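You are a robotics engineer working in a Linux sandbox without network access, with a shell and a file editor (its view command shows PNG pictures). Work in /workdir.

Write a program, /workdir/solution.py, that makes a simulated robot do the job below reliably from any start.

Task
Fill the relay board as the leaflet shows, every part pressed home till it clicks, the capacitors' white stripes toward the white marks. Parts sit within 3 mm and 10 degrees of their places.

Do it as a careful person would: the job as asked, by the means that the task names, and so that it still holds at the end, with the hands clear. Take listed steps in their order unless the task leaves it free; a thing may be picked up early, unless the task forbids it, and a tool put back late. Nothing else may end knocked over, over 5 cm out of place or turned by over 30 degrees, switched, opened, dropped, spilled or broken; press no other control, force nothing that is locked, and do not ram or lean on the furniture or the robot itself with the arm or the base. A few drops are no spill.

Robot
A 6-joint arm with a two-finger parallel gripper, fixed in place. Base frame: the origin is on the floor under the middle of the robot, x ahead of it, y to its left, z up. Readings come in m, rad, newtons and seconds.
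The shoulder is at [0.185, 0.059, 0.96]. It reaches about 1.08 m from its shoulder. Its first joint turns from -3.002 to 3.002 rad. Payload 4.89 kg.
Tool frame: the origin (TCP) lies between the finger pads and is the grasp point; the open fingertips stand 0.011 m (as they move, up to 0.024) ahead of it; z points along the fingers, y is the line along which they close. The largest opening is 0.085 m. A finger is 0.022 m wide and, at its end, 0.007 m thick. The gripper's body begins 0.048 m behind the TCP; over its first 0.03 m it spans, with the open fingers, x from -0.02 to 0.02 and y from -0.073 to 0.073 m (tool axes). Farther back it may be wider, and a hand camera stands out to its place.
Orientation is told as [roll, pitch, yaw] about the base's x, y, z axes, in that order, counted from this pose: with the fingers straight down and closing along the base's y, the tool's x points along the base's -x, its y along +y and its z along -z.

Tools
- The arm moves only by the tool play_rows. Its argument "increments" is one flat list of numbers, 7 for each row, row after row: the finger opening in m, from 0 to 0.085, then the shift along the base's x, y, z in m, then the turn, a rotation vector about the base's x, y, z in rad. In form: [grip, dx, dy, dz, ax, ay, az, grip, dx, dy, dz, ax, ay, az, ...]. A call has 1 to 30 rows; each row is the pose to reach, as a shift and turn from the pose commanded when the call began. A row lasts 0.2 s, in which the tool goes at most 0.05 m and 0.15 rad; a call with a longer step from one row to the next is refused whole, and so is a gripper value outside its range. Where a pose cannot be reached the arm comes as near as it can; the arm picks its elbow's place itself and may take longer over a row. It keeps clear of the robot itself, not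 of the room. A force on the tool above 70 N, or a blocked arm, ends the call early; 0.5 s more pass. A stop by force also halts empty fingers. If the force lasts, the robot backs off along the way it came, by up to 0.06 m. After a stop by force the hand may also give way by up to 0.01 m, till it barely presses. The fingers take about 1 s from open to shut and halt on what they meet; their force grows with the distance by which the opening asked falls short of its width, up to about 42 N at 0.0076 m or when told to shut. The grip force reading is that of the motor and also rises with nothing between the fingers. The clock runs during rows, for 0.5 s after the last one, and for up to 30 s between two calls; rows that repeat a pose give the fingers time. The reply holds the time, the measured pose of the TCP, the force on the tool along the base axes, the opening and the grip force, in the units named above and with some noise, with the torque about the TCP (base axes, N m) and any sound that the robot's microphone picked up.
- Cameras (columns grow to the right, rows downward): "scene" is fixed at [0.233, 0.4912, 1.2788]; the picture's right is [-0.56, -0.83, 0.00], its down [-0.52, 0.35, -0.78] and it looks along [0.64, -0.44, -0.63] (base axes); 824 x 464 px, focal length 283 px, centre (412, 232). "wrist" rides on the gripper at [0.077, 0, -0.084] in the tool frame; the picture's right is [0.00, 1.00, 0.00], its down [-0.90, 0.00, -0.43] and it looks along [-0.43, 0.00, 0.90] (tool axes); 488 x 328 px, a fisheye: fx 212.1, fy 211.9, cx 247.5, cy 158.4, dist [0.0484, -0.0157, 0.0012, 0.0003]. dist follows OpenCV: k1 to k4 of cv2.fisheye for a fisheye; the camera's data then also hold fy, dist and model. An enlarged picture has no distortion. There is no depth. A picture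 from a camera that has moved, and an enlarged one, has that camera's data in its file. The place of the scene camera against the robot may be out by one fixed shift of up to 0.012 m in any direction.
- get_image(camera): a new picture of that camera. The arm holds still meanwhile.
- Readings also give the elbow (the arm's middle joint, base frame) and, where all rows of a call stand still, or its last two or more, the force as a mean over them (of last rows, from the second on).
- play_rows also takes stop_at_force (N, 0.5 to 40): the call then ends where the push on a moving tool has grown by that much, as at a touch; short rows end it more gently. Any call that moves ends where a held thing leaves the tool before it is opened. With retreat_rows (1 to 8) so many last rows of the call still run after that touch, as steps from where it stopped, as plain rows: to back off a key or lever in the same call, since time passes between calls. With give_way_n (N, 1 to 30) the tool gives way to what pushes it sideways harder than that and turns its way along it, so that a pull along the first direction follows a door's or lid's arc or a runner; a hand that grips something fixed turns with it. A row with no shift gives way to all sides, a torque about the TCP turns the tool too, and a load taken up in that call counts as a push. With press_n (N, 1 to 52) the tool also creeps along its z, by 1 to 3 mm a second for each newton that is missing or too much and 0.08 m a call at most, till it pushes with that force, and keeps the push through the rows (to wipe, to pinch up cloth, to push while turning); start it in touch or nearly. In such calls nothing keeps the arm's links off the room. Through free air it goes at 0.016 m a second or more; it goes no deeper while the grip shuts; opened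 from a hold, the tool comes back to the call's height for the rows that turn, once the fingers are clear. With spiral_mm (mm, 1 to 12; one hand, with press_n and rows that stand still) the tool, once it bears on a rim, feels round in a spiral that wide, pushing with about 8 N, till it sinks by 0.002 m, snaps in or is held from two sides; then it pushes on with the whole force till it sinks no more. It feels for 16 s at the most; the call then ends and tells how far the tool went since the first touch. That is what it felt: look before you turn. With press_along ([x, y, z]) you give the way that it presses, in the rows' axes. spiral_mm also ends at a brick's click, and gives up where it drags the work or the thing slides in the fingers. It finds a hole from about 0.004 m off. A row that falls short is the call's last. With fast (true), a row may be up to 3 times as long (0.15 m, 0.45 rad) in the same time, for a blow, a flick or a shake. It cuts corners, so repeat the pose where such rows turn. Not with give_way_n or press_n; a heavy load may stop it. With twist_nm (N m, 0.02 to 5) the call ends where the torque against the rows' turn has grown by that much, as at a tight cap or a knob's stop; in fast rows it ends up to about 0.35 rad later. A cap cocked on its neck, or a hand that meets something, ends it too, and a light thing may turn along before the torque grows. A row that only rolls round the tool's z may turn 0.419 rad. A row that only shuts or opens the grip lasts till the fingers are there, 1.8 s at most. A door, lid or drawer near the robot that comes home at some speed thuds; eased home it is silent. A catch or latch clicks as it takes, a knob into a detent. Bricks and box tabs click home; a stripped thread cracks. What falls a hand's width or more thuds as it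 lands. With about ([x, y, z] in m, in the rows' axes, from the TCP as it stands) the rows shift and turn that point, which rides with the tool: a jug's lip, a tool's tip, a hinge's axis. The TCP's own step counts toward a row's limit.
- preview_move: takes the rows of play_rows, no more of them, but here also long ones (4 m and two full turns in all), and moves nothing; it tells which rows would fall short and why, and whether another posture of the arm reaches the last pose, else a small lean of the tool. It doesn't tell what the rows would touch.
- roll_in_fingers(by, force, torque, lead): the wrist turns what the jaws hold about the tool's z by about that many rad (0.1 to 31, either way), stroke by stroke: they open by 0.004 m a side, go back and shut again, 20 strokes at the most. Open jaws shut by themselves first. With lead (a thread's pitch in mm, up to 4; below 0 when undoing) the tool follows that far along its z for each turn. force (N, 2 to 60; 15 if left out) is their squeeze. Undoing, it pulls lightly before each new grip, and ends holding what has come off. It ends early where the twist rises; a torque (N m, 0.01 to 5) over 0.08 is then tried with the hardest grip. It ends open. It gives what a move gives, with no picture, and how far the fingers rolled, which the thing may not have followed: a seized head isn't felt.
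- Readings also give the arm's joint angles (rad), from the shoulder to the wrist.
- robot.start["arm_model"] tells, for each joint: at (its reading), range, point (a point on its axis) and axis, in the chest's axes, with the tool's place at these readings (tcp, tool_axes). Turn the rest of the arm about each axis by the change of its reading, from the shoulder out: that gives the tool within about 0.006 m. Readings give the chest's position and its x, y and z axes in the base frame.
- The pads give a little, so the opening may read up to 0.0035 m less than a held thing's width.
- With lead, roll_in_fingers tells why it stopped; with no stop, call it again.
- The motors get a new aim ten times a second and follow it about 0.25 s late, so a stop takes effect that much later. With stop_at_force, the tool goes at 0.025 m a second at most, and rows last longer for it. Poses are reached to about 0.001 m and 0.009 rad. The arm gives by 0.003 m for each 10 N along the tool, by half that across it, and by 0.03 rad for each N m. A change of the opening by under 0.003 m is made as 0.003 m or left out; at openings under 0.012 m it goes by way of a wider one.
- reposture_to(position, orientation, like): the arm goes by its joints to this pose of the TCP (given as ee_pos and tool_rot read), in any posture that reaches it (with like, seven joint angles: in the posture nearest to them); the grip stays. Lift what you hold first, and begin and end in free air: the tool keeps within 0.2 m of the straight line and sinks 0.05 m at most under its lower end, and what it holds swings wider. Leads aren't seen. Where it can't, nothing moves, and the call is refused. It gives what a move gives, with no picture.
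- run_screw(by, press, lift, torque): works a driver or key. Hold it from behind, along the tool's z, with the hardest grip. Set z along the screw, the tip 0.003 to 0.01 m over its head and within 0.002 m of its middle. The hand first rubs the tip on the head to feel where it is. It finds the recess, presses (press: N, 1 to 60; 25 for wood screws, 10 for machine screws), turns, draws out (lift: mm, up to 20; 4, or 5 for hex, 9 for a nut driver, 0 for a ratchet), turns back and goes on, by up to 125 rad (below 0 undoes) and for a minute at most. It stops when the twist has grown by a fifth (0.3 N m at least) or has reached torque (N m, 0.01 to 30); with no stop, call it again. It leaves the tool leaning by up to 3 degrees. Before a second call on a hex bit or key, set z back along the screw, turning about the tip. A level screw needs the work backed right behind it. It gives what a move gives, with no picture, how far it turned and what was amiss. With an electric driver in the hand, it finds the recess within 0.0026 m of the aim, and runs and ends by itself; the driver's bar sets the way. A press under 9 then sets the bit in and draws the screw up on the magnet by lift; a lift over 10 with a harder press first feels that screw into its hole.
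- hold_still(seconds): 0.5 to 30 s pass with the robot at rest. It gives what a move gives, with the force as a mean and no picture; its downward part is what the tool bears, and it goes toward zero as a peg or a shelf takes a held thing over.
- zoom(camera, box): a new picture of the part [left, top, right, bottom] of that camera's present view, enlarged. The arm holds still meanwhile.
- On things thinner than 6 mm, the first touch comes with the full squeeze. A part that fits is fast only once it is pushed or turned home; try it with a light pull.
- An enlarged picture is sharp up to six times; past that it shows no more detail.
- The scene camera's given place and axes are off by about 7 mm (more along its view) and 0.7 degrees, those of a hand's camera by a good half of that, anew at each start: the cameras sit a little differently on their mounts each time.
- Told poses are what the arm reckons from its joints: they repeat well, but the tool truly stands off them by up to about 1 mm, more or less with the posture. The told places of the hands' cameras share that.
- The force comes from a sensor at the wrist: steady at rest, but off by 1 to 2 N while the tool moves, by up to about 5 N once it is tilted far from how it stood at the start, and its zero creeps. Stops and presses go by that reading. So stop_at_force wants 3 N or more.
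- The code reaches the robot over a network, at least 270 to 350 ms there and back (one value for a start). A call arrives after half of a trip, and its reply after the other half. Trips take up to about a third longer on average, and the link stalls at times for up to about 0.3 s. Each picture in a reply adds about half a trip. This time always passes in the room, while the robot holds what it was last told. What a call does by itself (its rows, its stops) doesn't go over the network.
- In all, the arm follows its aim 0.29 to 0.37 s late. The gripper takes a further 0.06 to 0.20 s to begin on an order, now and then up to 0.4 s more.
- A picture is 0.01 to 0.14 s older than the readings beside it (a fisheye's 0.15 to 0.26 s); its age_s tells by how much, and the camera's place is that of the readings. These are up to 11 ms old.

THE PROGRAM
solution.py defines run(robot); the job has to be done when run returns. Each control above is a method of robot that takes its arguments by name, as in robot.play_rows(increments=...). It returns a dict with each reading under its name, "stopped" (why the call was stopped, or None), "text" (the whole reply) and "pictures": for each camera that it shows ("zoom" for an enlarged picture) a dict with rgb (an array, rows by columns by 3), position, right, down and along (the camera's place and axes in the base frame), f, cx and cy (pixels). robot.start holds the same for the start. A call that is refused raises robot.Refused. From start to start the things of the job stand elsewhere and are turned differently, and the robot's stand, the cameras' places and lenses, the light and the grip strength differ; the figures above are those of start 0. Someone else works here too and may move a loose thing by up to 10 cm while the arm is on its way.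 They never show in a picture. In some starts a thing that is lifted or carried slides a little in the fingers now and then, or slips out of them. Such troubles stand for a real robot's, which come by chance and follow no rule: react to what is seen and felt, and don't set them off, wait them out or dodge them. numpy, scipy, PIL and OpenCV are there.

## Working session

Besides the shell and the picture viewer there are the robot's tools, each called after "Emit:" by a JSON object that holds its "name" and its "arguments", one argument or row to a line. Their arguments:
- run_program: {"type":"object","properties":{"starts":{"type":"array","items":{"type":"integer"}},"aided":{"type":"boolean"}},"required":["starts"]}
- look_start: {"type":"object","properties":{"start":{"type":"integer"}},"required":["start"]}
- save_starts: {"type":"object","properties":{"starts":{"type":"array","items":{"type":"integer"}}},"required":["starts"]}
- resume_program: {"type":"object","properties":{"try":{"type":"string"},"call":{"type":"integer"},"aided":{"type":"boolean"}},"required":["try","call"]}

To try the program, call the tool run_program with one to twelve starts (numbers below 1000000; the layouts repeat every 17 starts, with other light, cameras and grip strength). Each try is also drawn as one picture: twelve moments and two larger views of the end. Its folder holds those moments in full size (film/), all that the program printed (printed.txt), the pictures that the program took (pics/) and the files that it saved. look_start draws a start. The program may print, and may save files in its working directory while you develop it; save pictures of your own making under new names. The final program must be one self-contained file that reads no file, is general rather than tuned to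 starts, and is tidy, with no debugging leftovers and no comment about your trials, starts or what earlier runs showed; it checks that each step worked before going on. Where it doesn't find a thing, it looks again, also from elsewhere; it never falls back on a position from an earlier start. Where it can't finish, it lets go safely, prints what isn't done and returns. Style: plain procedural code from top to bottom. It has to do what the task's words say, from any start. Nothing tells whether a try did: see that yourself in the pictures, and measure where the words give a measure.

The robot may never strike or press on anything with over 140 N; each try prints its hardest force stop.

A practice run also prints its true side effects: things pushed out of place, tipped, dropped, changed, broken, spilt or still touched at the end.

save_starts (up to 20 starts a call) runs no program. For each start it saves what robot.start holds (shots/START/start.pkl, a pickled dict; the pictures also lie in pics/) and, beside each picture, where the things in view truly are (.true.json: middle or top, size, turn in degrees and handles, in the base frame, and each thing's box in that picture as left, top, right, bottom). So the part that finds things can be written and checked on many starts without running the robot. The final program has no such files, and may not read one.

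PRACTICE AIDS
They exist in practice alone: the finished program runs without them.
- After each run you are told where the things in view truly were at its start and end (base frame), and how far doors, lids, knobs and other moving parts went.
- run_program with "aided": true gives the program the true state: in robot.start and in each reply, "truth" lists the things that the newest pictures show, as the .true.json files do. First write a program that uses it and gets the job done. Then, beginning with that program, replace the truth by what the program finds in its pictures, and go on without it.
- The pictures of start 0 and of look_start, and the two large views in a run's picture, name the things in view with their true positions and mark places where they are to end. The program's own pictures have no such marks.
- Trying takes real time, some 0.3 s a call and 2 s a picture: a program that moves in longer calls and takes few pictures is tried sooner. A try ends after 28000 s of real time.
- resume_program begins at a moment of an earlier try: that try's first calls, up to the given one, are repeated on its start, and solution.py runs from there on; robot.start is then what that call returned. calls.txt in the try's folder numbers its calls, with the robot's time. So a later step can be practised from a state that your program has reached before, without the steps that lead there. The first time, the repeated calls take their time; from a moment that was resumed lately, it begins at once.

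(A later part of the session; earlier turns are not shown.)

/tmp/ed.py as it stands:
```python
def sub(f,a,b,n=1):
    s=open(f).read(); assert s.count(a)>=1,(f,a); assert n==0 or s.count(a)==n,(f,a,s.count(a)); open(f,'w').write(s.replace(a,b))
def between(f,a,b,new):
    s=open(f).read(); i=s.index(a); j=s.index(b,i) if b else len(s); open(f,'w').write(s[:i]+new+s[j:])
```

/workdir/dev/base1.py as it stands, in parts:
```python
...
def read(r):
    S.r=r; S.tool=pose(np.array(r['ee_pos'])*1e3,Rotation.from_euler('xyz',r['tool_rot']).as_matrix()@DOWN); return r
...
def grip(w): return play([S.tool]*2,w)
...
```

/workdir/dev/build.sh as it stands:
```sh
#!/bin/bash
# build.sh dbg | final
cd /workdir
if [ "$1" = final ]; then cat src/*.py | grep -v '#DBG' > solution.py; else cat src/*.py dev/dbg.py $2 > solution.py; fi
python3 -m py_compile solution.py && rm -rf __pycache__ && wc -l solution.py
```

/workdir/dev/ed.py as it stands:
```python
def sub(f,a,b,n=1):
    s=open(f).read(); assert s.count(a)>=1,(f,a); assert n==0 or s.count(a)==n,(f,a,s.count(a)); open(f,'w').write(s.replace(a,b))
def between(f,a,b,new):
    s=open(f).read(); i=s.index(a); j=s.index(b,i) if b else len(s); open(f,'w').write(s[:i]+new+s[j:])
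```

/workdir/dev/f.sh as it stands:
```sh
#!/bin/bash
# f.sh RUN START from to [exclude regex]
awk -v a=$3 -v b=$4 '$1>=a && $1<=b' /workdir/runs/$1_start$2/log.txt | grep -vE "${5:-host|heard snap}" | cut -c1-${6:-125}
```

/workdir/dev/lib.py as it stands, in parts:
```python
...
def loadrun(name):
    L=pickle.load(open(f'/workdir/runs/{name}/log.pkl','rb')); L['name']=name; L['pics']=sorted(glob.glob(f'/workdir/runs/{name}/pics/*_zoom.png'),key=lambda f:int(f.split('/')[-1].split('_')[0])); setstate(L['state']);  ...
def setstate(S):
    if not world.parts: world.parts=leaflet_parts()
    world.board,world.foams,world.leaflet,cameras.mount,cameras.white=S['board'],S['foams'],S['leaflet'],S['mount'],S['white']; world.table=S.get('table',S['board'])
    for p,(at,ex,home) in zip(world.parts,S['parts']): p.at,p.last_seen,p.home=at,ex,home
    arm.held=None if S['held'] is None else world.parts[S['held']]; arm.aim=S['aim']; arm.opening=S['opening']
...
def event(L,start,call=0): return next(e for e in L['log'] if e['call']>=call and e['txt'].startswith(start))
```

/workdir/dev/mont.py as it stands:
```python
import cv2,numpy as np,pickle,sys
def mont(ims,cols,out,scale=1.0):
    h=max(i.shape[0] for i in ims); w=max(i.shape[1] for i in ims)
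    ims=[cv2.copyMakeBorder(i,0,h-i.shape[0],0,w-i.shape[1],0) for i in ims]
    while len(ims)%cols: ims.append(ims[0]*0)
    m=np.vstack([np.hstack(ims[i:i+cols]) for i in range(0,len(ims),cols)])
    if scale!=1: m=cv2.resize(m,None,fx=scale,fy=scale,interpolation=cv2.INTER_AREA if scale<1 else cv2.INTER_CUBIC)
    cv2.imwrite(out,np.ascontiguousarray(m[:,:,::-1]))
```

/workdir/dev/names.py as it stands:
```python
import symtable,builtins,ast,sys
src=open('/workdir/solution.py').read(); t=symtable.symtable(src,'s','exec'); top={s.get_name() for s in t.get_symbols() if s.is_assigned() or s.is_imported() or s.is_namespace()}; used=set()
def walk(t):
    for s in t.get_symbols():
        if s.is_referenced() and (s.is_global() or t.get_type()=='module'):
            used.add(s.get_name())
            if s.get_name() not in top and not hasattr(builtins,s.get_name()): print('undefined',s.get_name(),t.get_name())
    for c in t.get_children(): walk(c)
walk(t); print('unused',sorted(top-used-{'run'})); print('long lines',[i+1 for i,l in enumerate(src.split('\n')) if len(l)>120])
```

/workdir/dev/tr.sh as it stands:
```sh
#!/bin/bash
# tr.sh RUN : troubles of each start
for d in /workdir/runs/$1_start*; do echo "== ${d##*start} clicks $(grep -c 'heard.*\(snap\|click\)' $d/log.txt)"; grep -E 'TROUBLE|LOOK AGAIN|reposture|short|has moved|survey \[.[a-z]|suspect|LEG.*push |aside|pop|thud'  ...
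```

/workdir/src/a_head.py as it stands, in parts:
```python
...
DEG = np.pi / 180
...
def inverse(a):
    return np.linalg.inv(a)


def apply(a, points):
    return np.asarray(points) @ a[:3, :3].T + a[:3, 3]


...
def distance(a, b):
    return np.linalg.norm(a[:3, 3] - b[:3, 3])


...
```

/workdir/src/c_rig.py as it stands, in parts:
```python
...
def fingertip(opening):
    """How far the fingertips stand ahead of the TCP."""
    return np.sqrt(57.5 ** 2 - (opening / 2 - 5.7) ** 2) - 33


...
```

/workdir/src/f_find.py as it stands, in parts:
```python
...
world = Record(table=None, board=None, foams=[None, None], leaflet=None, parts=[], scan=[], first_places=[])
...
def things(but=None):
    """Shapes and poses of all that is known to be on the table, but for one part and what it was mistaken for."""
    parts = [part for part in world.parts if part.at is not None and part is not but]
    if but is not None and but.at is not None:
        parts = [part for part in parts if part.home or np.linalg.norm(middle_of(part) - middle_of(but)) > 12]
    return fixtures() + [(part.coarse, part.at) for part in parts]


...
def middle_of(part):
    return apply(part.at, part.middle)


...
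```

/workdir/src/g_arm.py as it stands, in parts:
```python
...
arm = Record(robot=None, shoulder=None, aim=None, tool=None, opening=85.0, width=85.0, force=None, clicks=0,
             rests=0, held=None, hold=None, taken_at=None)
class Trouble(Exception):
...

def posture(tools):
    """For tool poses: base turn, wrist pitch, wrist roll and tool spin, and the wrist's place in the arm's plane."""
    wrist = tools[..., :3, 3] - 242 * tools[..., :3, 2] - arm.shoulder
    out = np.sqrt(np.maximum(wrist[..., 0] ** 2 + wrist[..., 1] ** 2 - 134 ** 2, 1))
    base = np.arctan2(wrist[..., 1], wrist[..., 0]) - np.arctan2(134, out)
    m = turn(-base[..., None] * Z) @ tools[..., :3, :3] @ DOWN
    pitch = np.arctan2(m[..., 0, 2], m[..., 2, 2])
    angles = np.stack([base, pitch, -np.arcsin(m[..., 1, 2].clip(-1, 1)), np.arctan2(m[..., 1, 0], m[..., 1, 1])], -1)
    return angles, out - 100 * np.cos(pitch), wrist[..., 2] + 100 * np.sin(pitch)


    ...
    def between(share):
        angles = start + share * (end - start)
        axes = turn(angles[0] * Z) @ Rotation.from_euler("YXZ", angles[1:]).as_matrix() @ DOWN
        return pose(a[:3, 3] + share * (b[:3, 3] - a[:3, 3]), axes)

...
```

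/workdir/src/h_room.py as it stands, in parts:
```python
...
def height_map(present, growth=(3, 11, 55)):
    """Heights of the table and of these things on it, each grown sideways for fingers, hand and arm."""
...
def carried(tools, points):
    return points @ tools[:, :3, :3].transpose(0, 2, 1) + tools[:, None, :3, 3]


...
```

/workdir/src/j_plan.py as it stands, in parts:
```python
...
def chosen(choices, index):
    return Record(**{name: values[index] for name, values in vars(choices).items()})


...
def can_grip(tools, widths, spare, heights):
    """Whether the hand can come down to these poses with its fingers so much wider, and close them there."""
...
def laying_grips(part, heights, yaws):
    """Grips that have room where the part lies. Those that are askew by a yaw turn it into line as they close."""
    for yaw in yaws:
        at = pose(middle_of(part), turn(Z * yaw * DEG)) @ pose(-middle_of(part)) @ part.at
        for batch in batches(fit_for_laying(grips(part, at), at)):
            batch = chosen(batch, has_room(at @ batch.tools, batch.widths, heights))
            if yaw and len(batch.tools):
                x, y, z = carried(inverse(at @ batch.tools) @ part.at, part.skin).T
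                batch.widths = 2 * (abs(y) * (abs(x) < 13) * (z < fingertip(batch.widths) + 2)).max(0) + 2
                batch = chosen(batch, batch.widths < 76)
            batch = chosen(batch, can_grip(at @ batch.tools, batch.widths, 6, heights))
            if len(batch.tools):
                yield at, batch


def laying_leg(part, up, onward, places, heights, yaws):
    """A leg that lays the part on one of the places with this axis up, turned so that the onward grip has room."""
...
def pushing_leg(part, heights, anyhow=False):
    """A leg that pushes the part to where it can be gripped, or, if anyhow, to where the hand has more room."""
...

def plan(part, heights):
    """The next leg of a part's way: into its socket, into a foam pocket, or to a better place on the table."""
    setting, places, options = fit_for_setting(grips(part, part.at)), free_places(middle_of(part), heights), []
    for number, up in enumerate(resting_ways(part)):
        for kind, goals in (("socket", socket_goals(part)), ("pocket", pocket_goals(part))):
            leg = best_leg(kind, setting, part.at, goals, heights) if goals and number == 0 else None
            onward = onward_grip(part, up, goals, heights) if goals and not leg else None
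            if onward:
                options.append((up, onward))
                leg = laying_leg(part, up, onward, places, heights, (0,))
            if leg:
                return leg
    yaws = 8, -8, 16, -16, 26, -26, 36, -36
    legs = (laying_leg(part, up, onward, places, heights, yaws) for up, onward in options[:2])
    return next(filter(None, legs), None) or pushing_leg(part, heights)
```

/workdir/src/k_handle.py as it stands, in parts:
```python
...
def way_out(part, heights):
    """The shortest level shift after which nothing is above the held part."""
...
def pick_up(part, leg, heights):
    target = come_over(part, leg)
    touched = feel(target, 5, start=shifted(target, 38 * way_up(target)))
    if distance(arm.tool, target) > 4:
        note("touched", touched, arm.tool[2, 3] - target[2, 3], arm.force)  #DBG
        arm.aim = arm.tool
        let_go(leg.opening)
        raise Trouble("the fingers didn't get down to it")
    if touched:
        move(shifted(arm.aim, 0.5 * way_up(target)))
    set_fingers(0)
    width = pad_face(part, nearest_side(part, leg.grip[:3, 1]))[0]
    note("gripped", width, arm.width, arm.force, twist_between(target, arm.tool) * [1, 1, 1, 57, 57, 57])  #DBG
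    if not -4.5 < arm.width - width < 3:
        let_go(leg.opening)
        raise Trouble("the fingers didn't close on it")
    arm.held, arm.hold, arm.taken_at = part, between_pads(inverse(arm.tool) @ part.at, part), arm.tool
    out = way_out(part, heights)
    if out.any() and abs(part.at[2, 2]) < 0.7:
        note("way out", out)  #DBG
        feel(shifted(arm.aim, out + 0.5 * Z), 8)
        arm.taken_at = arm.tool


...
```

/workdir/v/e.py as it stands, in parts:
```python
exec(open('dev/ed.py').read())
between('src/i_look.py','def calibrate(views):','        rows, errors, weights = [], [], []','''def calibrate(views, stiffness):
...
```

View /workdir/v/a.png

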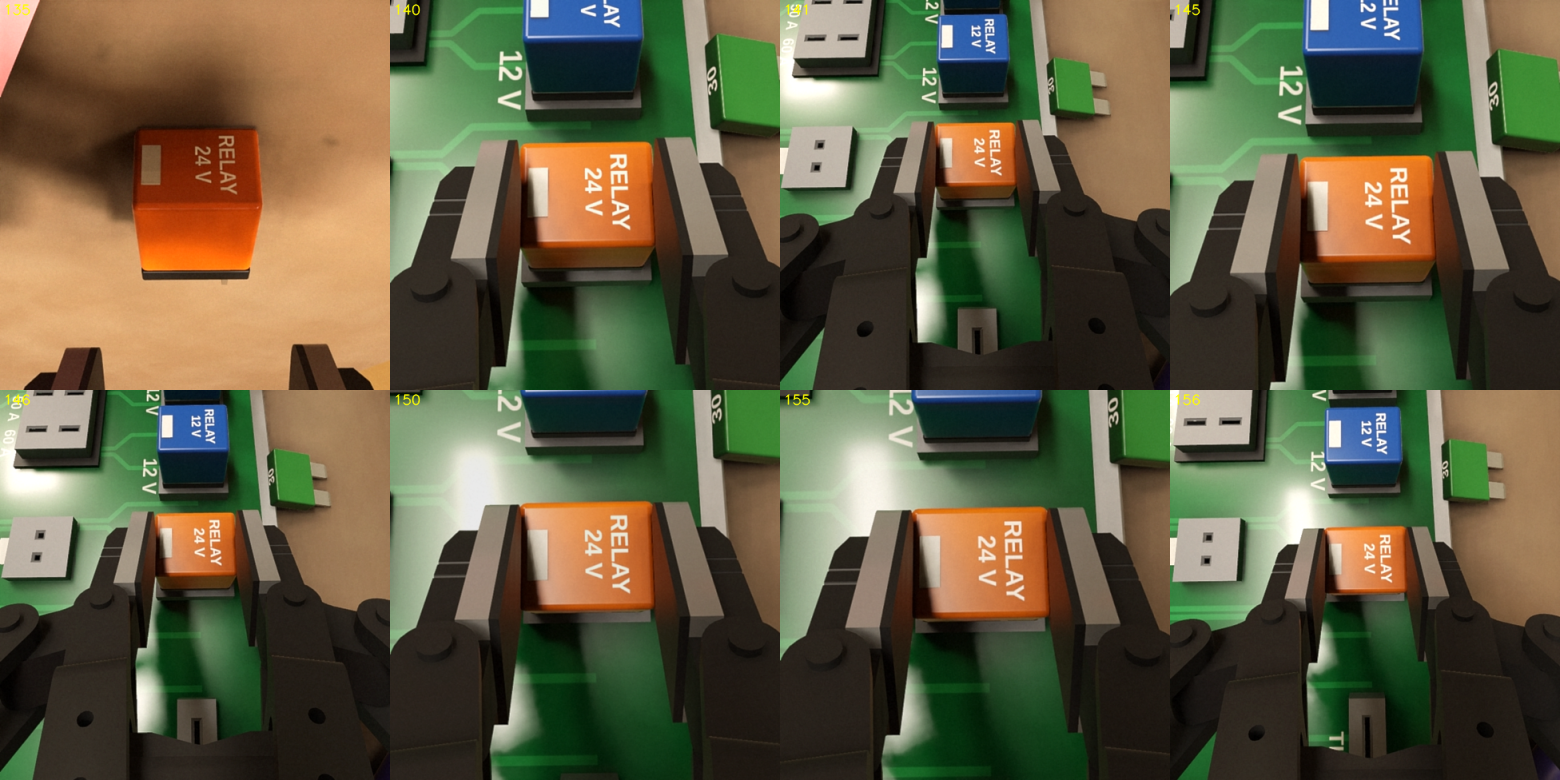

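```bash
cd /workdir && export OMP_NUM_THREADS=1 OPENBLAS_NUM_THREADS=1; cat > dev/t85.py <<'E'
from lib import *
L=loadrun('036_start6013')
for call in (242,255,268,302):
    e=event(L,'LEG',call); setstate(e['state']); arm.tool=e['tool']; arm.width=85; p=world.parts[8]; p.tried=[]
    H=height_map(things(but=p)); t0=time.time(); leg=plan(p,H); t1=time.time()
    x,y,z=apply(inverse(leg.grip),p.skin).T
    print(call,'mid',middle_of(p),'yaw',np.arctan2(p.at[1,0],p.at[0,0])/DEG,leg.kind,leg.opening,'askew',np.arcsin(abs(leg.grip[0,1]))/DEG,'zmin',z[abs(x)<11].min(),'tip',fingertip(41),fingertip(leg.opening-6),f'{t1-t0:.0f}s')
    leg=pushing_leg(p,H); print('   push',leg and ((leg.goal-p.at)[:3,3],leg.opening,np.arccos(-(p.at@leg.grip)[2,2])/DEG),f'{time.time()-t1:.0f}s',flush=True)
E
timeout 280 python3 dev/t85.py
```

```text
242 mid [1008.    336.75  758.58] yaw 114.13588901360252 table 84.93873446428826 askew 35.99999999999802 zmin 14.193988854576517 tip 22.562667322582705 13.539014135890227 2s
   push (array([-120.,    0.,    0.]), np.int64(85), np.float64(37.99999999999998)) 4s
255 mid [1012.18  318.8   758.58] yaw 112.14539652497456 table 84.93873854263477 askew 35.9999999999999 zmin 14.193991877570618 tip 22.562667322582705 13.53901265623719 2s
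   push (array([-115.,    0.,    0.]), np.int64(0), np.float64(43.999999999999986)) 3s
268 mid [1016.14  299.79  758.58] yaw 109.5304047723371 table 84.93861049454776 askew 35.99999999927786 zmin 14.193963534124464 tip 22.562667322582705 13.539059112926225 1s
   push (array([-110.,    0.,    0.]), np.int64(85), np.float64(37.999999999999986)) 4s
302 mid [1021.    281.46  758.58] yaw 109.71833976178692 table 84.93828552501878 askew 35.99999998956626 zmin 14.193805056165118 tip 22.562667322582705 13.539177013407318 2s
   push (array([-110.,    0.,    0.]), np.int64(85), np.float64(43.999999999999986)) 2s
```

```bash
cd /workdir && export OMP_NUM_THREADS=1 OPENBLAS_NUM_THREADS=1; cp -r src old/src_036; python3 - <<'E'
import glob,re
for f in sorted(glob.glob('runs/0[23]*/log.txt')):
    if int(f[5:8])<21: continue
    ls=open(f).read().splitlines()
    for i,l in enumerate(ls):
        if ' LEG ' in l and ' table ' in l:
            op=float(l.split()[-1]); g=next((m for m in ls[i+1:i+5] if ' gripped ' in m),None)
            if not g: continue
            w,got=map(float,g.split()[2:4])
            if min(abs(op-w-6),abs(op-w-12))>0.05: print(f[5:-8],l.split(' LEG ')[1],'w',w,'got',got,'|',next((m[:60] for m in ls[i+1:i+7] if 'TROUBLE' in m),''))
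E
grep -h "heard" runs/016_start16/log.txt | sort | uniq | grep -v "heard snap$"; grep -n "clicks" src/*.py | cut -c1-140
```

```text
021_start21 yellow fuse table 82.08 True 54.08 w 32.9 got 34.3 | 
021_start22 yellow fuse table 61.17 False 47.65 w 29.0 got 30.8 | 
021_start29 fuse cover table 15.00 True 60.02 w 40.9 got 43.6 | 234 TROUBLE fuse cover the fingers didn't close on it 
021_start29 fuse cover table 15.00 False 58.91 w 40.9 got 43.2 | 
021_start5 yellow fuse table 82.08 False 54.08 w 32.9 got 34.7 | 
022_start2001 fuse cover table 15.00 True 61.12 w 40.9 got 43.6 | 256 TROUBLE fuse cover the fingers didn't close on it 
022_start2001 fuse cover table 15.00 False 58.91 w 40.9 got 43.2 | 
022_start2005 green fuse table 89.96 True 44.74 w 32.9 got 21.6 | 179 TROUBLE green fuse the fingers didn't close on it 
022_start2005 green fuse table 87.94 False 50.73 w 32.9 got 33.3 | 
022_start2006 green fuse table 93.99 True 49.72 w 32.9 got 21.3 | 197 TROUBLE green fuse the fingers didn't close on it 
022_start2006 green fuse table 96.51 True 57.50 w 32.9 got 22.4 | 231 TROUBLE green fuse the fingers didn't close on it 
023_start2010 yellow fuse table 82.08 True 54.08 w 32.9 got 32.8 | 
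023_start2011 yellow fuse table 51.84 True 47.64 w 29.0 got 30.4 | 
023_start2012 fuse cover table 45.00 True 85.00 w 40.9 got 46.1 | 258 TROUBLE fuse cover the fingers didn't close on it 
023_start2012 fuse cover table 30.00 False 68.61 w 40.9 got 43.2 | 
024_start2028 yellow fuse table 60.32 False 45.63 w 29.0 got 30.0 | 
024_start2029 fuse cover table 45.00 True 85.00 w 40.9 got 48.3 | 369 TROUBLE fuse cover the fingers didn't close on it 
024_start2029 fuse cover table 30.00 False 68.61 w 40.9 got 44.8 | 383 TROUBLE fuse cover the fingers didn't close on it 
024_start2029 fuse cover table 45.00 False 67.74 w 40.9 got 42.7 | 
025_start3002 green fuse table 95.76 False 45.78 w 29.0 got 29.2 | 
025_start3002 capacitor table 107.62 False 43.84 w 25.1 got 24.5 | 
025_start3004 fuse cover table 15.00 True 62.22 w 40.9 got 41.2 | 
032_start3003 blue fuse table 87.94 False 44.73 w 32.9 got 32.7 | 
032_start4024 fuse cover table 15.00 True 60.02 w 40.9 got 43.7 | 238 TROUBLE fuse cover it slipped out of the fingers 
032_start4052 fuse cover table 45.00 True 85.00 w 40.9 got 47.3 | 269 TROUBLE fuse cover the fingers didn't close on it 
032_start4052 fuse cover table 30.00 False 68.61 w 40.9 got 43.2 | 
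032_start4099 capacitor table 95.55 True 53.48 w 25.1 got 22.8 | 267 TROUBLE capacitor it slipped out of the fingers 
032_start4099 capacitor table 94.09 False 59.37 w 46.2 got 48.3 | 
033_start5002 yellow fuse table 75.59 False 41.64 w 29.0 got 29.7 | 
033_start5003 yellow fuse table 51.84 True 47.64 w 29.0 got 30.7 | 
035_start6005 yellow fuse table 75.59 False 41.64 w 29.0 got 29.2 | 
035_start6007 fuse cover table 30.00 True 84.35 w 40.9 got 0.0 | 267 TROUBLE fuse cover the fingers didn't close on it 
035_start6007 fuse cover table 30.00 False 61.12 w 40.9 got 41.2 | 
036_start6006 yellow fuse table 82.08 False 54.08 w 32.9 got 34.4 | 
036_start6011 capacitor table 93.99 True 62.47 w 46.2 got 47.3 | 
036_start6013 fuse cover table 45.00 True 84.94 w 40.9 got 0.0 | 249 TROUBLE fuse cover the fingers didn't close on it 
036_start6013 fuse cover table 45.00 False 84.94 w 40.9 got 0.0 | 261 TROUBLE fuse cover the fingers didn't close on it 
036_start6013 fuse cover table 45.00 True 84.94 w 40.9 got 0.0 | 275 TROUBLE fuse cover the fingers didn't close on it 
036_start6013 fuse cover table 45.00 False 84.94 w 40.9 got 0.0 | 308 TROUBLE fuse cover the fingers didn't close on it 
036_start6013 fuse cover table 45.00 True 84.94 w 40.9 got 0.0 | 322 TROUBLE fuse cover the fingers didn't close on it 
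036_start6013 fuse cover table 60.00 False 85.00 w 40.9 got 0.0 | 334 TROUBLE fuse cover the fingers didn't close on it 
036_start6023 yellow fuse table 51.84 True 47.64 w 29.0 got 30.0 | 
464 heard pop
src/g_arm.py:5:arm = Record(robot=None, shoulder=None, aim=None, tool=None, opening=85.0, width=85.0, force=None, clicks=0,
src/g_arm.py:17:    arm.clicks += "snap" in sounds or "click" in sounds
src/k_handle.py:181:    """Try the held part in its socket. If it enters, push on till it clicks and bears on its seat.
src/k_handle.py:185:    clicks, tool = arm.clicks, goal @ inverse(arm.hold)
src/k_handle.py:188:        note("tried", apply(inverse(goal), (arm.tool @ arm.hold)[:3, 3]), arm.force, stopped, arm.clicks - clicks)  #DBG
src/k_handle.py:192:                note("pushed", apply(inverse(goal), (arm.tool @ arm.hold)[:3, 3]), arm.force, stopped, arm.clicks - clic
src/k_handle.py:193:                if stopped or arm.clicks > clicks or gap_to(goal) < 1 and arm.force[2] > 20:
src/k_handle.py:195:        if stopped and arm.clicks > clicks:
src/k_handle.py:199:        if arm.clicks > clicks:
src/k_handle.py:205:    """Push the held part into its socket till it clicks, or into a pocket of the foam, and let it go.
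```

```bash
cd /workdir && export OMP_NUM_THREADS=1 OPENBLAS_NUM_THREADS=1; grep -h " LEG .* push " runs/0[23]*/log.txt | sed 's/.*LEG //; s/ push.*//' | sort | uniq -c; grep -A4 "LEG fuse cover push" runs/0[23]*/log.txt | cut -c1-130 | head -30
python3 - <<'E'
exec(open('dev/ed.py').read())
sub('src/g_arm.py','force=None, clicks=0,\n             rests=0,','force=None,\n             clicked=False, rests=0,')
between('src/g_arm.py','    arm.clicks += "snap"','\n\ndef posture','''    arm.clicked = (arm.clicked or "snap" in sounds or "click" in sounds) and "pop" not in sounds
    latched = [arm.held] if arm.held else [part for part in world.parts if part.home]
    if "pop" in sounds and latched:
        min(latched, key=lambda part: distance(part.at, arm.tool)).home = False
''')
sub('src/k_handle.py','    clicks, tool = arm.clicks, goal @ inverse(arm.hold)\n','    tool = goal @ inverse(arm.hold)\n')
sub('src/k_handle.py','arm.clicks - clicks)','int(arm.clicked))',2)
sub('src/k_handle.py','arm.clicks > clicks','arm.clicked',3)
sub('src/k_handle.py','''    out = way_out(part, heights)
''','''    arm.clicked, out = False, way_out(part, heights)
''')
between('src/j_plan.py','            if yaw and len(batch.tools):','            batch = chosen(batch, can_grip(at @ batch.tools, batch.widths, 6','''            if yaw and len(batch.tools):
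                x, y, z = carried(inverse(at @ batch.tools) @ part.at, part.skin).T
                widths = 2 * (abs(y) * (abs(x) < 13) * (z < fingertip(batch.widths) + 2)).max(0) + 2
                met = y * (abs(x) < 11) * (z < fingertip(widths.clip(0, 85)) - 2)
                caught, batch.widths = np.minimum(met.max(0), -met.min(0)) > 0.3 * batch.widths, widths
                batch = chosen(batch, caught & (widths < 76))
''')
between('src/j_plan.py','def plan(part, heights):','    setting, places','''def plan(part, heights):
    """The next leg of a part's way: into its socket, into a foam pocket, or to a better place on the table.

    With no room for a square grip, it is gripped askew or pushed. A long part doesn't turn into line so well.
    """
''')
between('src/j_plan.py','    legs = (laying_leg(part, up, onward, places, heights, yaws)',None,'''    askew = filter(None, (laying_leg(part, up, onward, places, heights, yaws) for up, onward in options[:2]))
    if part.tried or max(part.high - part.low) > 60:
        return pushing_leg(part, heights) or next(askew, None)
    return next(askew, None) or pushing_leg(part, heights)


''')
E
diff -r old/src_036 src; tail -c 200 old/src_036/j_plan.py | od -c | tail -3; dev/build.sh dbg
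```

```text
      6 2-way plug
      1 green fuse
     56 yellow fuse
diff -r old/src_036/g_arm.py src/g_arm.py
5,6c5,6
< arm = Record(robot=None, shoulder=None, aim=None, tool=None, opening=85.0, width=85.0, force=None, clicks=0,
<              rests=0, held=None, hold=None, taken_at=None)
---
> arm = Record(robot=None, shoulder=None, aim=None, tool=None, opening=85.0, width=85.0, force=None,
>              clicked=False, rests=0, held=None, hold=None, taken_at=None)
17,20c17,20
<     arm.clicks += "snap" in sounds or "click" in sounds
<     seated = [part for part in world.parts if part.home]
<     if "pop" in sounds and seated:
<         min(seated, key=lambda part: distance(part.at, arm.tool)).home = False
---
>     arm.clicked = (arm.clicked or "snap" in sounds or "click" in sounds) and "pop" not in sounds
>     latched = [arm.held] if arm.held else [part for part in world.parts if part.home]
>     if "pop" in sounds and latched:
>         min(latched, key=lambda part: distance(part.at, arm.tool)).home = False
diff -r old/src_036/j_plan.py src/j_plan.py
160,161c160,163
<                 batch.widths = 2 * (abs(y) * (abs(x) < 13) * (z < fingertip(batch.widths) + 2)).max(0) + 2
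<                 batch = chosen(batch, batch.widths < 76)
---
>                 widths = 2 * (abs(y) * (abs(x) < 13) * (z < fingertip(batch.widths) + 2)).max(0) + 2
>                 met = y * (abs(x) < 11) * (z < fingertip(widths.clip(0, 85)) - 2)
>                 caught, batch.widths = np.minimum(met.max(0), -met.min(0)) > 0.3 * batch.widths, widths
>                 batch = chosen(batch, caught & (widths < 76))
257c259,262
<     """The next leg of a part's way: into its socket, into a foam pocket, or to a better place on the table."""
---
>     """The next leg of a part's way: into its socket, into a foam pocket, or to a better place on the table.
> 
>     With no room for a square grip, it is gripped askew or pushed. A long part doesn't turn into line so well.
>     """
269,270c274,277
<     legs = (laying_leg(part, up, onward, places, heights, yaws) for up, onward in options[:2])
<     return next(filter(None, legs), None) or pushing_leg(part, heights)
---
>     askew = filter(None, (laying_leg(part, up, onward, places, heights, yaws) for up, onward in options[:2]))
>     if part.tried or max(part.high - part.low) > 60:
>         return pushing_leg(part, heights) or next(askew, None)
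>     return next(askew, None) or pushing_leg(part, heights)
diff -r old/src_036/k_handle.py src/k_handle.py
63c63
<     out = way_out(part, heights)
---
>     arm.clicked, out = False, way_out(part, heights)
185c185
<     clicks, tool = arm.clicks, goal @ inverse(arm.hold)
---
>     tool = goal @ inverse(arm.hold)
188c188
<         note("tried", apply(inverse(goal), (arm.tool @ arm.hold)[:3, 3]), arm.force, stopped, arm.clicks - clicks)  #DBG
---
>         note("tried", apply(inverse(goal), (arm.tool @ arm.hold)[:3, 3]), arm.force, stopped, int(arm.clicked))  #DBG
192,193c192,193
<                 note("pushed", apply(inverse(goal), (arm.tool @ arm.hold)[:3, 3]), arm.force, stopped, arm.clicks - clicks)  #DBG
<                 if stopped or arm.clicks > clicks or gap_to(goal) < 1 and arm.force[2] > 20:
---
>                 note("pushed", apply(inverse(goal), (arm.tool @ arm.hold)[:3, 3]), arm.force, stopped, int(arm.clicked))  #DBG
>                 if stopped or arm.clicked or gap_to(goal) < 1 and arm.force[2] > 20:
195c195
<         if stopped and arm.clicks > clicks:
---
>         if stopped and arm.clicked:
199c199
<         if arm.clicks > clicks:
---
>         if arm.clicked:
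0000260   n   g   _   l   e   g   (   p   a   r   t   ,       h   e   i
0000300   g   h   t   s   )  \n  \n  \n
0000310
2120 solution.py
```

```bash
cd /workdir && export OMP_NUM_THREADS=1 OPENBLAS_NUM_THREADS=1; cat > dev/t86.py <<'E'
from lib import *
CASES='022_start2001 023_start2012 025_start3004 035_start6007 036_start6013 032_start4052 022_start2005 022_start2006 023_start2010 023_start2011 025_start3002 032_start3003 032_start4099 033_start5002 036_start6011 036_start6023'.split()[int(sys.argv[1])::2]
for name in CASES:
    L=loadrun(name); ls=open(f'runs/{name}/log.txt').read().splitlines(); done=set()
    for i,l in enumerate(ls):
        if ' LEG ' in l and ' table ' in l:
            op=float(l.split()[-1]); g=next((m for m in ls[i+1:i+5] if ' gripped ' in m),None)
            if not g or min(abs(op-float(g.split()[2])-d) for d in (6,12))<0.05: continue
            nm=l.split(' LEG ')[1].split(' table')[0]
            if nm in done: continue
            done.add(nm); e=event(L,'LEG',int(l.split()[0])); setstate(e['state']); arm.tool=e['tool']; arm.width=85
            nxt=event(L,'before grip',e['call'])['at']; p=min((q for q in world.parts if q.name==nm and q.at is not None),key=lambda q:distance(q.at,nxt)); p.tried=[]
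            H=height_map(things(but=p)); t0=time.time(); leg=plan(p,H)
            s='None' if leg is None else f'{leg.kind} open {leg.opening:.1f} '+(f'shift {(leg.goal-p.at)[:2,3].round()} lean {np.arccos(-(p.at@leg.grip)[2,2])/DEG:.0f} at {apply(p.at@leg.grip,[0,0,0]).round()-middle_of(p).round()}' if leg.kind=='push' else '')
            print(name,nm,middle_of(p)[:2].round(),'was',op,'got',g.split()[3],'->',s,f'{time.time()-t0:.0f}s',flush=True)
E
(timeout 280 python3 dev/t86.py 0 & timeout 280 python3 dev/t86.py 1; wait)
```

```text
023_start2012 fuse cover [968. 414.] was 85.0 got 46.10 -> push open 85.0 shift [-49.  49.] lean 50 at [33. 16. 20.] 3s
022_start2001 fuse cover [929. 320.] was 61.12 got 43.60 -> push open 0.0 shift [-35.   0.] lean 15 at [46.  3. 10.] 5s
035_start6007 fuse cover [969. 414.] was 84.35 got 0.00 -> push open 85.0 shift [-49.  49.] lean 44 at [35. 16. 10.] 3s
032_start4052 fuse cover [968. 414.] was 85.0 got 47.30 -> push open 85.0 shift [-61.  35.] lean 50 at [39. 21. 20.] 3s
025_start3004 fuse cover [929. 319.] was 62.22 got 41.20 -> push open 0.0 shift [-35.   0.] lean 15 at [47.  3. 10.] 4s
022_start2006 green fuse [892. 281.] was 49.72 got 21.30 -> table open 54.1  2s
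023_start2011 yellow fuse [1010.  415.] was 47.64 got 30.40 -> table open 47.6  2s
036_start6013 fuse cover [1008.  337.] was 84.94 got 0.00 -> push open 85.0 shift [-120.    0.] lean 38 at [28. 39.  9.] 5s
032_start3003 blue fuse [795. 124.] was 44.73 got 32.70 -> table open 44.7  2s
022_start2005 green fuse [681. 101.] was 44.74 got 21.60 -> table open 44.7  2s
033_start5002 yellow fuse [940. 398.] was 41.64 got 29.70 -> table open 41.6  2s
023_start2010 yellow fuse [941. 398.] was 54.08 got 32.80 -> table open 54.1  2s
036_start6023 yellow fuse [1011.  415.] was 47.64 got 30.00 -> table open 47.6  2s
025_start3002 green fuse [661. 247.] was 45.78 got 29.20 -> table open 45.8  2s
025_start3002 capacitor [ 526. -168.] was 43.84 got 24.50 -> table open 43.8  6s
032_start4099 capacitor [ 750. -270.] was 53.48 got 22.80 -> table open 53.5  6s
036_start6011 capacitor [ 526. -167.] was 62.47 got 47.30 -> table open 62.5  7s
```

```bash
cd /workdir && cat > dev/only_cover.py <<'E'
def is_due(part): return part.name == "fuse cover" and not part.home
def print(*a):
    import builtins
    if not str(a[0]).startswith("Not done") or "cover" in a[0]: builtins.print(*a)
E
dev/build.sh dbg dev/only_cover.py
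```

```text
2124 solution.py
```

Emit:
{"name": "run_program", "arguments": {
  "starts": [6007,6024,6013,6030],
  "aided": true
}}

```text
start 6007: the program ran to its end; ended at 252 s after 68 calls; force stops 0; side effects: none; picture: runs/037_start6007/film.png
truly, at the start (base frame, m): orange relay middle [0.573, 0.489, 0.751], turned -112.0 degrees; blue relay middle [0.752, 0.456, 0.751], turned 13.0 degrees; blue relay middle [0.802, 0.384, 0.751], turned 160.0 degrees; orange relay middle [0.848, 0.385, 0.751], turned -35.0 degrees; cream timer module middle [0.778, -0.141, 0.748], turned -172.0 degrees; yellow fuse middle [0.533, 0.191, 0.748], turned 180.0 degrees; green fuse middle [0.801, 0.123, 0.744], turned 85.0 degrees; red fuse middle [0.574, 0.562, 0.744], turned 160.0 degrees; blue fuse middle [0.798, 0.244, 0.744], turned -170.0 degrees; purple capacitor middle [0.495, 0.101, 0.753], turned 169.0 degrees; purple capacitor middle [0.849, -0.119, 0.752], turned -23.0 degrees; two-way terminal plug middle [0.691, -0.045, 0.747], turned 110.0 degrees; three-way terminal plug middle [0.761, -0.29, 0.747], turned 158.0 degrees; four-way terminal plug middle [0.859, -0.252, 0.747], turned 144.0 degrees; gold heat sink middle [0.799, 0.057, 0.751], turned 2.0 degrees; small red knob middle [0.497, -0.263, 0.749], turned 11.0 degrees
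truly, at the end (base frame, m): orange relay middle [0.573, 0.489, 0.751], turned -112.0 degrees; blue relay middle [0.752, 0.456, 0.751], turned 13.0 degrees; blue relay middle [0.802, 0.384, 0.751], turned 160.0 degrees; orange relay middle [0.848, 0.385, 0.751], turned -35.0 degrees; cream timer module middle [0.778, -0.141, 0.748], turned -172.0 degrees; yellow fuse middle [0.533, 0.191, 0.748], turned 180.0 degrees; green fuse middle [0.801, 0.123, 0.744], turned 85.0 degrees; red fuse middle [0.574, 0.562, 0.744], turned 160.0 degrees; blue fuse middle [0.798, 0.244, 0.744], turned -170.0 degrees; clear fuse cover middle [0.65, 0.208, 0.778], turned 90.0 degrees; purple capacitor middle [0.495, 0.101, 0.753], turned 169.0 degrees; purple capacitor middle [0.849, -0.119, 0.752], turned -23.0 degrees; two-way terminal plug middle [0.691, -0.045, 0.747], turned 110.0 degrees; three-way terminal plug middle [0.761, -0.29, 0.747], turned 158.0 degrees; four-way terminal plug middle [0.859, -0.252, 0.747], turned 144.0 degrees; gold heat sink middle [0.799, 0.057, 0.751], turned 2.0 degrees
sim 252s real 244s cpu 61s calls 68 mem 304

start 6024: the program ran to its end; ended at 246 s after 69 calls; force stops 0; side effects: none; picture: runs/037_start6024/film.png
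truly, at the start (base frame, m): orange relay middle [0.573, 0.489, 0.751], turned -112.0 degrees; blue relay middle [0.752, 0.456, 0.751], turned 13.0 degrees; blue relay middle [0.802, 0.384, 0.751], turned 160.0 degrees; orange relay middle [0.848, 0.385, 0.751], turned -35.0 degrees; cream timer module middle [0.778, -0.141, 0.748], turned -172.0 degrees; yellow fuse middle [0.533, 0.191, 0.748], turned 180.0 degrees; green fuse middle [0.801, 0.123, 0.744], turned 85.0 degrees; red fuse middle [0.574, 0.562, 0.744], turned 160.0 degrees; blue fuse middle [0.798, 0.244, 0.744], turned -170.0 degrees; clear fuse cover middle [0.968, 0.415, 0.758], turned 20.0 degrees; purple capacitor middle [0.495, 0.101, 0.753], turned 169.0 degrees; purple capacitor middle [0.849, -0.119, 0.752], turned -23.0 degrees; two-way terminal plug middle [0.691, -0.045, 0.747], turned 110.0 degrees; three-way terminal plug middle [0.761, -0.29, 0.747], turned 158.0 degrees; four-way terminal plug middle [0.859, -0.252, 0.747], turned 144.0 degrees; gold heat sink middle [0.799, 0.057, 0.751], turned 2.0 degrees
truly, at the end (base frame, m): orange relay middle [0.573, 0.489, 0.751], turned -112.0 degrees; blue relay middle [0.752, 0.456, 0.751], turned 13.0 degrees; blue relay middle [0.802, 0.384, 0.751], turned 160.0 degrees; orange relay middle [0.848, 0.385, 0.751], turned -35.0 degrees; cream timer module middle [0.778, -0.141, 0.748], turned -172.0 degrees; yellow fuse middle [0.533, 0.191, 0.748], turned 180.0 degrees; green fuse middle [0.801, 0.123, 0.744], turned 85.0 degrees; red fuse middle [0.574, 0.562, 0.744], turned 160.0 degrees; blue fuse middle [0.798, 0.244, 0.744], turned -170.0 degrees; clear fuse cover middle [0.65, 0.208, 0.778], turned 90.0 degrees; purple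 capacitor middle [0.495, 0.101, 0.753], turned 169.0 degrees; two-way terminal plug middle [0.691, -0.045, 0.747], turned 110.0 degrees; three-way terminal plug middle [0.761, -0.29, 0.747], turned 158.0 degrees; four-way terminal plug middle [0.859, -0.252, 0.747], turned 144.0 degrees; gold heat sink middle [0.799, 0.057, 0.751], turned 2.0 degrees; small red knob middle [0.497, -0.263, 0.749], turned 11.0 degrees
sim 246s real 238s cpu 58s calls 69 mem 303

start 6013: the program ran to its end; ended at 226 s after 65 calls; force stops 0; side effects: none; picture: runs/037_start6013/film.png
truly, at the start (base frame, m): orange relay middle [0.753, 0.471, 0.751], turned 145.0 degrees; blue relay middle [0.6, 0.301, 0.751], turned 60.0 degrees; blue relay middle [0.899, 0.095, 0.751], turned 66.0 degrees; orange relay middle [0.822, 0.455, 0.751], turned -106.0 degrees; cream timer module middle [0.792, -0.397, 0.748], turned 68.0 degrees; yellow fuse middle [0.651, 0.385, 0.744], turned -141.0 degrees; green fuse middle [0.858, 0.265, 0.744], turned 78.0 degrees; red fuse middle [0.594, 0.267, 0.744], turned 81.0 degrees; blue fuse middle [0.901, 0.156, 0.744], turned -80.0 degrees; clear fuse cover middle [0.929, 0.32, 0.758], turned -67.0 degrees; purple capacitor middle [0.621, 0.076, 0.753], turned -164.0 degrees; purple capacitor middle [0.957, -0.353, 0.752], turned 1.0 degrees; two-way terminal plug middle [0.877, -0.123, 0.747], turned -53.0 degrees; three-way terminal plug middle [0.878, -0.4, 0.747], turned 96.0 degrees; four-way terminal plug middle [0.666, -0.168, 0.747], turned 176.0 degrees; gold heat sink middle [0.894, -0.208, 0.751], turned -179.0 degrees
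truly, at the end (base frame, m): orange relay middle [0.753, 0.471, 0.751], turned 145.0 degrees; blue relay middle [0.6, 0.301, 0.751], turned 60.0 degrees; blue relay middle [0.899, 0.095, 0.751], turned 66.0 degrees; orange relay middle [0.822, 0.455, 0.751], turned -106.0 degrees; cream timer module middle [0.792, -0.397, 0.748], turned 68.0 degrees; yellow fuse middle [0.651, 0.385, 0.744], turned -141.0 degrees; green fuse middle [0.858, 0.265, 0.744], turned 78.0 degrees; red fuse middle [0.594, 0.267, 0.744], turned 81.0 degrees; blue fuse middle [0.901, 0.156, 0.744], turned -80.0 degrees; clear fuse cover middle [0.75, 0.108, 0.778], turned 90.0 degrees; purple capacitor middle [0.621, 0.076, 0.753], turned -164.0 degrees; purple capacitor middle [0.957, -0.353, 0.752], turned 1.0 degrees; two-way terminal plug middle [0.877, -0.123, 0.747], turned -53.0 degrees; three-way terminal plug middle [0.878, -0.4, 0.747], turned 96.0 degrees; four-way terminal plug middle [0.666, -0.168, 0.747], turned 176.0 degrees; gold heat sink middle [0.894, -0.208, 0.751], turned -179.0 degrees
sim 226s real 219s cpu 49s calls 65 mem 306

start 6030: the program ran to its end; ended at 219 s after 63 calls; force stops 0; side effects: none; picture: runs/037_start6030/film.png
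truly, at the start (base frame, m): orange relay middle [0.753, 0.471, 0.751], turned 145.0 degrees; blue relay middle [0.6, 0.301, 0.751], turned 60.0 degrees; blue relay middle [0.899, 0.095, 0.751], turned 66.0 degrees; orange relay middle [0.822, 0.455, 0.751], turned -106.0 degrees; cream timer module middle [0.792, -0.397, 0.748], turned 68.0 degrees; yellow fuse middle [0.651, 0.385, 0.744], turned -141.0 degrees; green fuse middle [0.858, 0.265, 0.744], turned 78.0 degrees; red fuse middle [0.594, 0.267, 0.744], turned 81.0 degrees; blue fuse middle [0.901, 0.156, 0.744], turned -80.0 degrees; clear fuse cover middle [0.929, 0.32, 0.758], turned -67.0 degrees; purple capacitor middle [0.621, 0.076, 0.753], turned -164.0 degrees; purple capacitor middle [0.957, -0.353, 0.752], turned 1.0 degrees; two-way terminal plug middle [0.877, -0.123, 0.747], turned -53.0 degrees; three-way terminal plug middle [0.878, -0.4, 0.747], turned 96.0 degrees; four-way terminal plug middle [0.666, -0.168, 0.747], turned 176.0 degrees; gold heat sink middle [0.894, -0.208, 0.751], turned -179.0 degrees
truly, at the end (base frame, m): orange relay middle [0.753, 0.471, 0.751], turned 145.0 degrees; blue relay middle [0.6, 0.301, 0.751], turned 60.0 degrees; blue relay middle [0.899, 0.095, 0.751], turned 66.0 degrees; orange relay middle [0.822, 0.455, 0.751], turned -106.0 degrees; cream timer module middle [0.792, -0.397, 0.748], turned 68.0 degrees; yellow fuse middle [0.651, 0.385, 0.744], turned -141.0 degrees; green fuse middle [0.858, 0.265, 0.744], turned 78.0 degrees; red fuse middle [0.594, 0.267, 0.744], turned 81.0 degrees; blue fuse middle [0.901, 0.156, 0.744], turned -80.0 degrees; clear fuse cover middle [0.75, 0.108, 0.778], turned 90.0 degrees; purple capacitor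 middle [0.621, 0.076, 0.753], turned -164.0 degrees; purple capacitor middle [0.957, -0.353, 0.752], turned 1.0 degrees; two-way terminal plug middle [0.877, -0.123, 0.747], turned -53.0 degrees; three-way terminal plug middle [0.878, -0.4, 0.747], turned 96.0 degrees; four-way terminal plug middle [0.666, -0.168, 0.747], turned 176.0 degrees; gold heat sink middle [0.894, -0.208, 0.751], turned -179.0 degrees
sim 219s real 219s cpu 50s calls 63 mem 305
```

```bash
cd /workdir; for s in 6007 6024 6013 6030; do echo == $s; dev/f.sh 037 $s 30 100 "host|heard|relaxed|hold|tried"; done; dev/tr.sh 036 >/dev/null; dev/f.sh 036 6008 215 262; dev/f.sh 036 6010 452 470; dev/f.sh 036 6013 592 610
```

```text
== 6007
33 board 0.57 [650.45 129.45 739.80] 10 6 1
33 survey []
38 examine fuse cover 2 0.87 0.13 0.63
38 LEG fuse cover push 38.00 False 85.00
41 push touch False -0.18 [1.50 0.20 1.20]
42 shoved [-53.50 53.34 0.72] [2.50 -2.10 3.70]
51 examine fuse cover 2 0.87 0.30 0.64
54 examine fuse cover 3 0.86 0.37 0.65
54 LEG fuse cover socket 15.00 True 52.90
57 before grip 0.64 [-0.03 -0.03 -0.38 0.52 0.31 -0.01]
59 gripped 40.90 41.20 [-0.30 0.20 0.50] [0.10 -0.52 -0.20 0.09 -0.10 -0.15]
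64 pushed [0.10 -0.01 0.45] [-5.20 0.30 20.10] False 1
== 6024
33 board 0.62 [650.14 129.86 740.04] 10 6 1
33 survey []
38 examine fuse cover 2 0.85 0.47 0.59
38 LEG fuse cover push 38.00 False 85.00
41 push touch False 0.07 [1.20 0.40 0.00]
42 shoved [-13.52 48.59 1.77] [2.30 -2.40 3.10]
51 examine fuse cover 2 0.71 0.18 0.55
54 examine fuse cover 3 0.73 0.16 0.55
54 LEG fuse cover socket 30.00 True 52.90
57 before grip 0.56 [0.07 -0.11 -0.06 -0.18 0.06 -0.27]
59 gripped 40.90 41.30 [0.70 0.40 0.00] [0.12 0.11 -0.30 0.11 -0.09 -0.34]
65 pushed [0.51 0.31 0.19] [-6.60 3.50 20.90] False 1
== 6013
33 board 0.67 [749.93 28.83 740.07] 10 6 1
33 survey []
39 examine fuse cover 2 1.14 0.29 0.74
39 LEG fuse cover push 15.00 True 85.00
41 push touch False 0.38 [-0.20 1.20 0.20]
42 shoved [-41.07 -0.03 -0.22] [0.20 1.40 -1.00]
46 halfway 9 0
46 halfway 9 0
49 examine fuse cover 2 0.94 0.38 0.65
49 LEG fuse cover socket 0.00 False 52.90
53 before grip 0.61 [-0.08 -0.04 0.21 0.04 0.24 -0.28]
55 gripped 40.90 41.10 [-0.30 0.30 0.10] [0.34 -0.10 -0.03 -0.07 -0.12 -0.15]
61 pushed [-0.45 0.03 0.26] [-8.70 -0.50 17.30] False 1
== 6030
33 board 0.67 [749.63 29.48 739.41] 10 6 1
33 survey []
39 examine fuse cover 2 1.03 0.22 0.69
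39 LEG fuse cover push 15.00 True 85.00
41 push touch False -0.45 [-0.80 0.20 -0.60]
42 shoved [-41.10 0.13 0.45] [0.20 0.00 -0.70]
46 halfway 9 0
46 halfway 9 0
49 examine fuse cover 2 1.09 0.41 0.67
49 LEG fuse cover socket 0.00 False 52.90
51 before grip 0.56 [0.07 -0.16 0.17 0.26 0.75 -0.09]
53 gripped 40.90 41.30 [-0.30 -0.20 0.20] [-0.11 0.21 0.26 -0.14 0.22 -0.26]
59 pushed [-0.32 0.22 0.43] [-5.60 -0.10 19.40] False 1
215 pushed [-0.27 -0.01 0.11] [-5.30 1.30 19.30] False 1
216 relaxed [-0.50 0.20 2.70]
223 examine heat sink 2 1.01 0.56 0.67
223 LEG heat sink table 90.00 True 37.00
225 before grip 0.03 [0.02 -0.02 0.04 0.02 0.01 -0.01]
225 TROUBLE heat sink it is no longer where it was 
231 examine heat sink 2 -0.44 0.01 0.01
237 suspect heat sink 1.62 [274.09 131.74 11.04]
243 examine heat sink 2 1.41 0.97 0.73
243 LEG heat sink table 90.00 True 37.00
245 before grip 0.67 [0.35 -0.02 0.25 0.12 0.05 -0.03]
246 touched True 4.26 [0.80 0.00 0.60]
247 TROUBLE heat sink the fingers didn't get down to it 
253 examine heat sink 2 1.44 1.00 0.73
253 LEG heat sink table 60.00 True 31.00
255 before grip 0.89 [0.20 0.22 -0.15 -0.00 0.33 0.14]
257 gripped 25.00 24.90 [0.20 -1.30 0.40] [0.19 0.02 0.09 -0.03 -0.11 -0.07]
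259 laid 0.16 [-0.30 -0.10 0.90]
454 examine red knob 2 1.66 0.39 0.74
454 LEG red knob socket 0.00 False 32.50
456 before grip 0.76 [0.19 -0.14 0.13 0.03 0.02 0.01]
458 gripped 20.50 20.40 [-0.10 -0.40 0.10] [-0.50 0.31 0.20 0.14 -0.19 0.01]
460 hold [0.19 0.47] [-4.40 -0.14 2.52 0.01 -0.22 -0.00]
460 TROUBLE red knob it doesn't sit in the fingers as it should 
462 laid 6.20 [0.30 0.00 0.70]
469 examine red knob 2 1.61 1.16 0.75
469 LEG red knob socket 0.00 False 32.50
593 hold [0.41 0.52] [0.59 2.25 -1.27 -0.55 0.14 0.00]
595 tried [-0.01 0.41 10.62] [-2.40 0.70 7.10] False 0
596 pushed [-0.18 0.02 3.33] [-8.00 2.80 25.80] False 0
597 pushed [-0.35 -1.61 -5.38] [-10.70 2.80 20.30] False 0
598 relaxed [-5.00 1.80 4.30]
599 lifted False [0.50 1.10 -1.50]
601 hold [0.23 0.31 0.41] [-1.39 -5.10 -3.59 0.85 -0.23 -0.00]
601 TROUBLE red knob it doesn't sit in the fingers as it should 
603 laid -2.30 [1.10 0.10 1.30]
```

```bash
cd /workdir && export OMP_NUM_THREADS=1 OPENBLAS_NUM_THREADS=1; cp -r src old/src_038; dev/build.sh final; python3 dev/names.py; awk 'length>120' solution.py; grep -n -E "note\(|DBG|_D\.|_tb|open\(|truth" solution.py
```

```text
2049 solution.py
unused []
long lines []
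```

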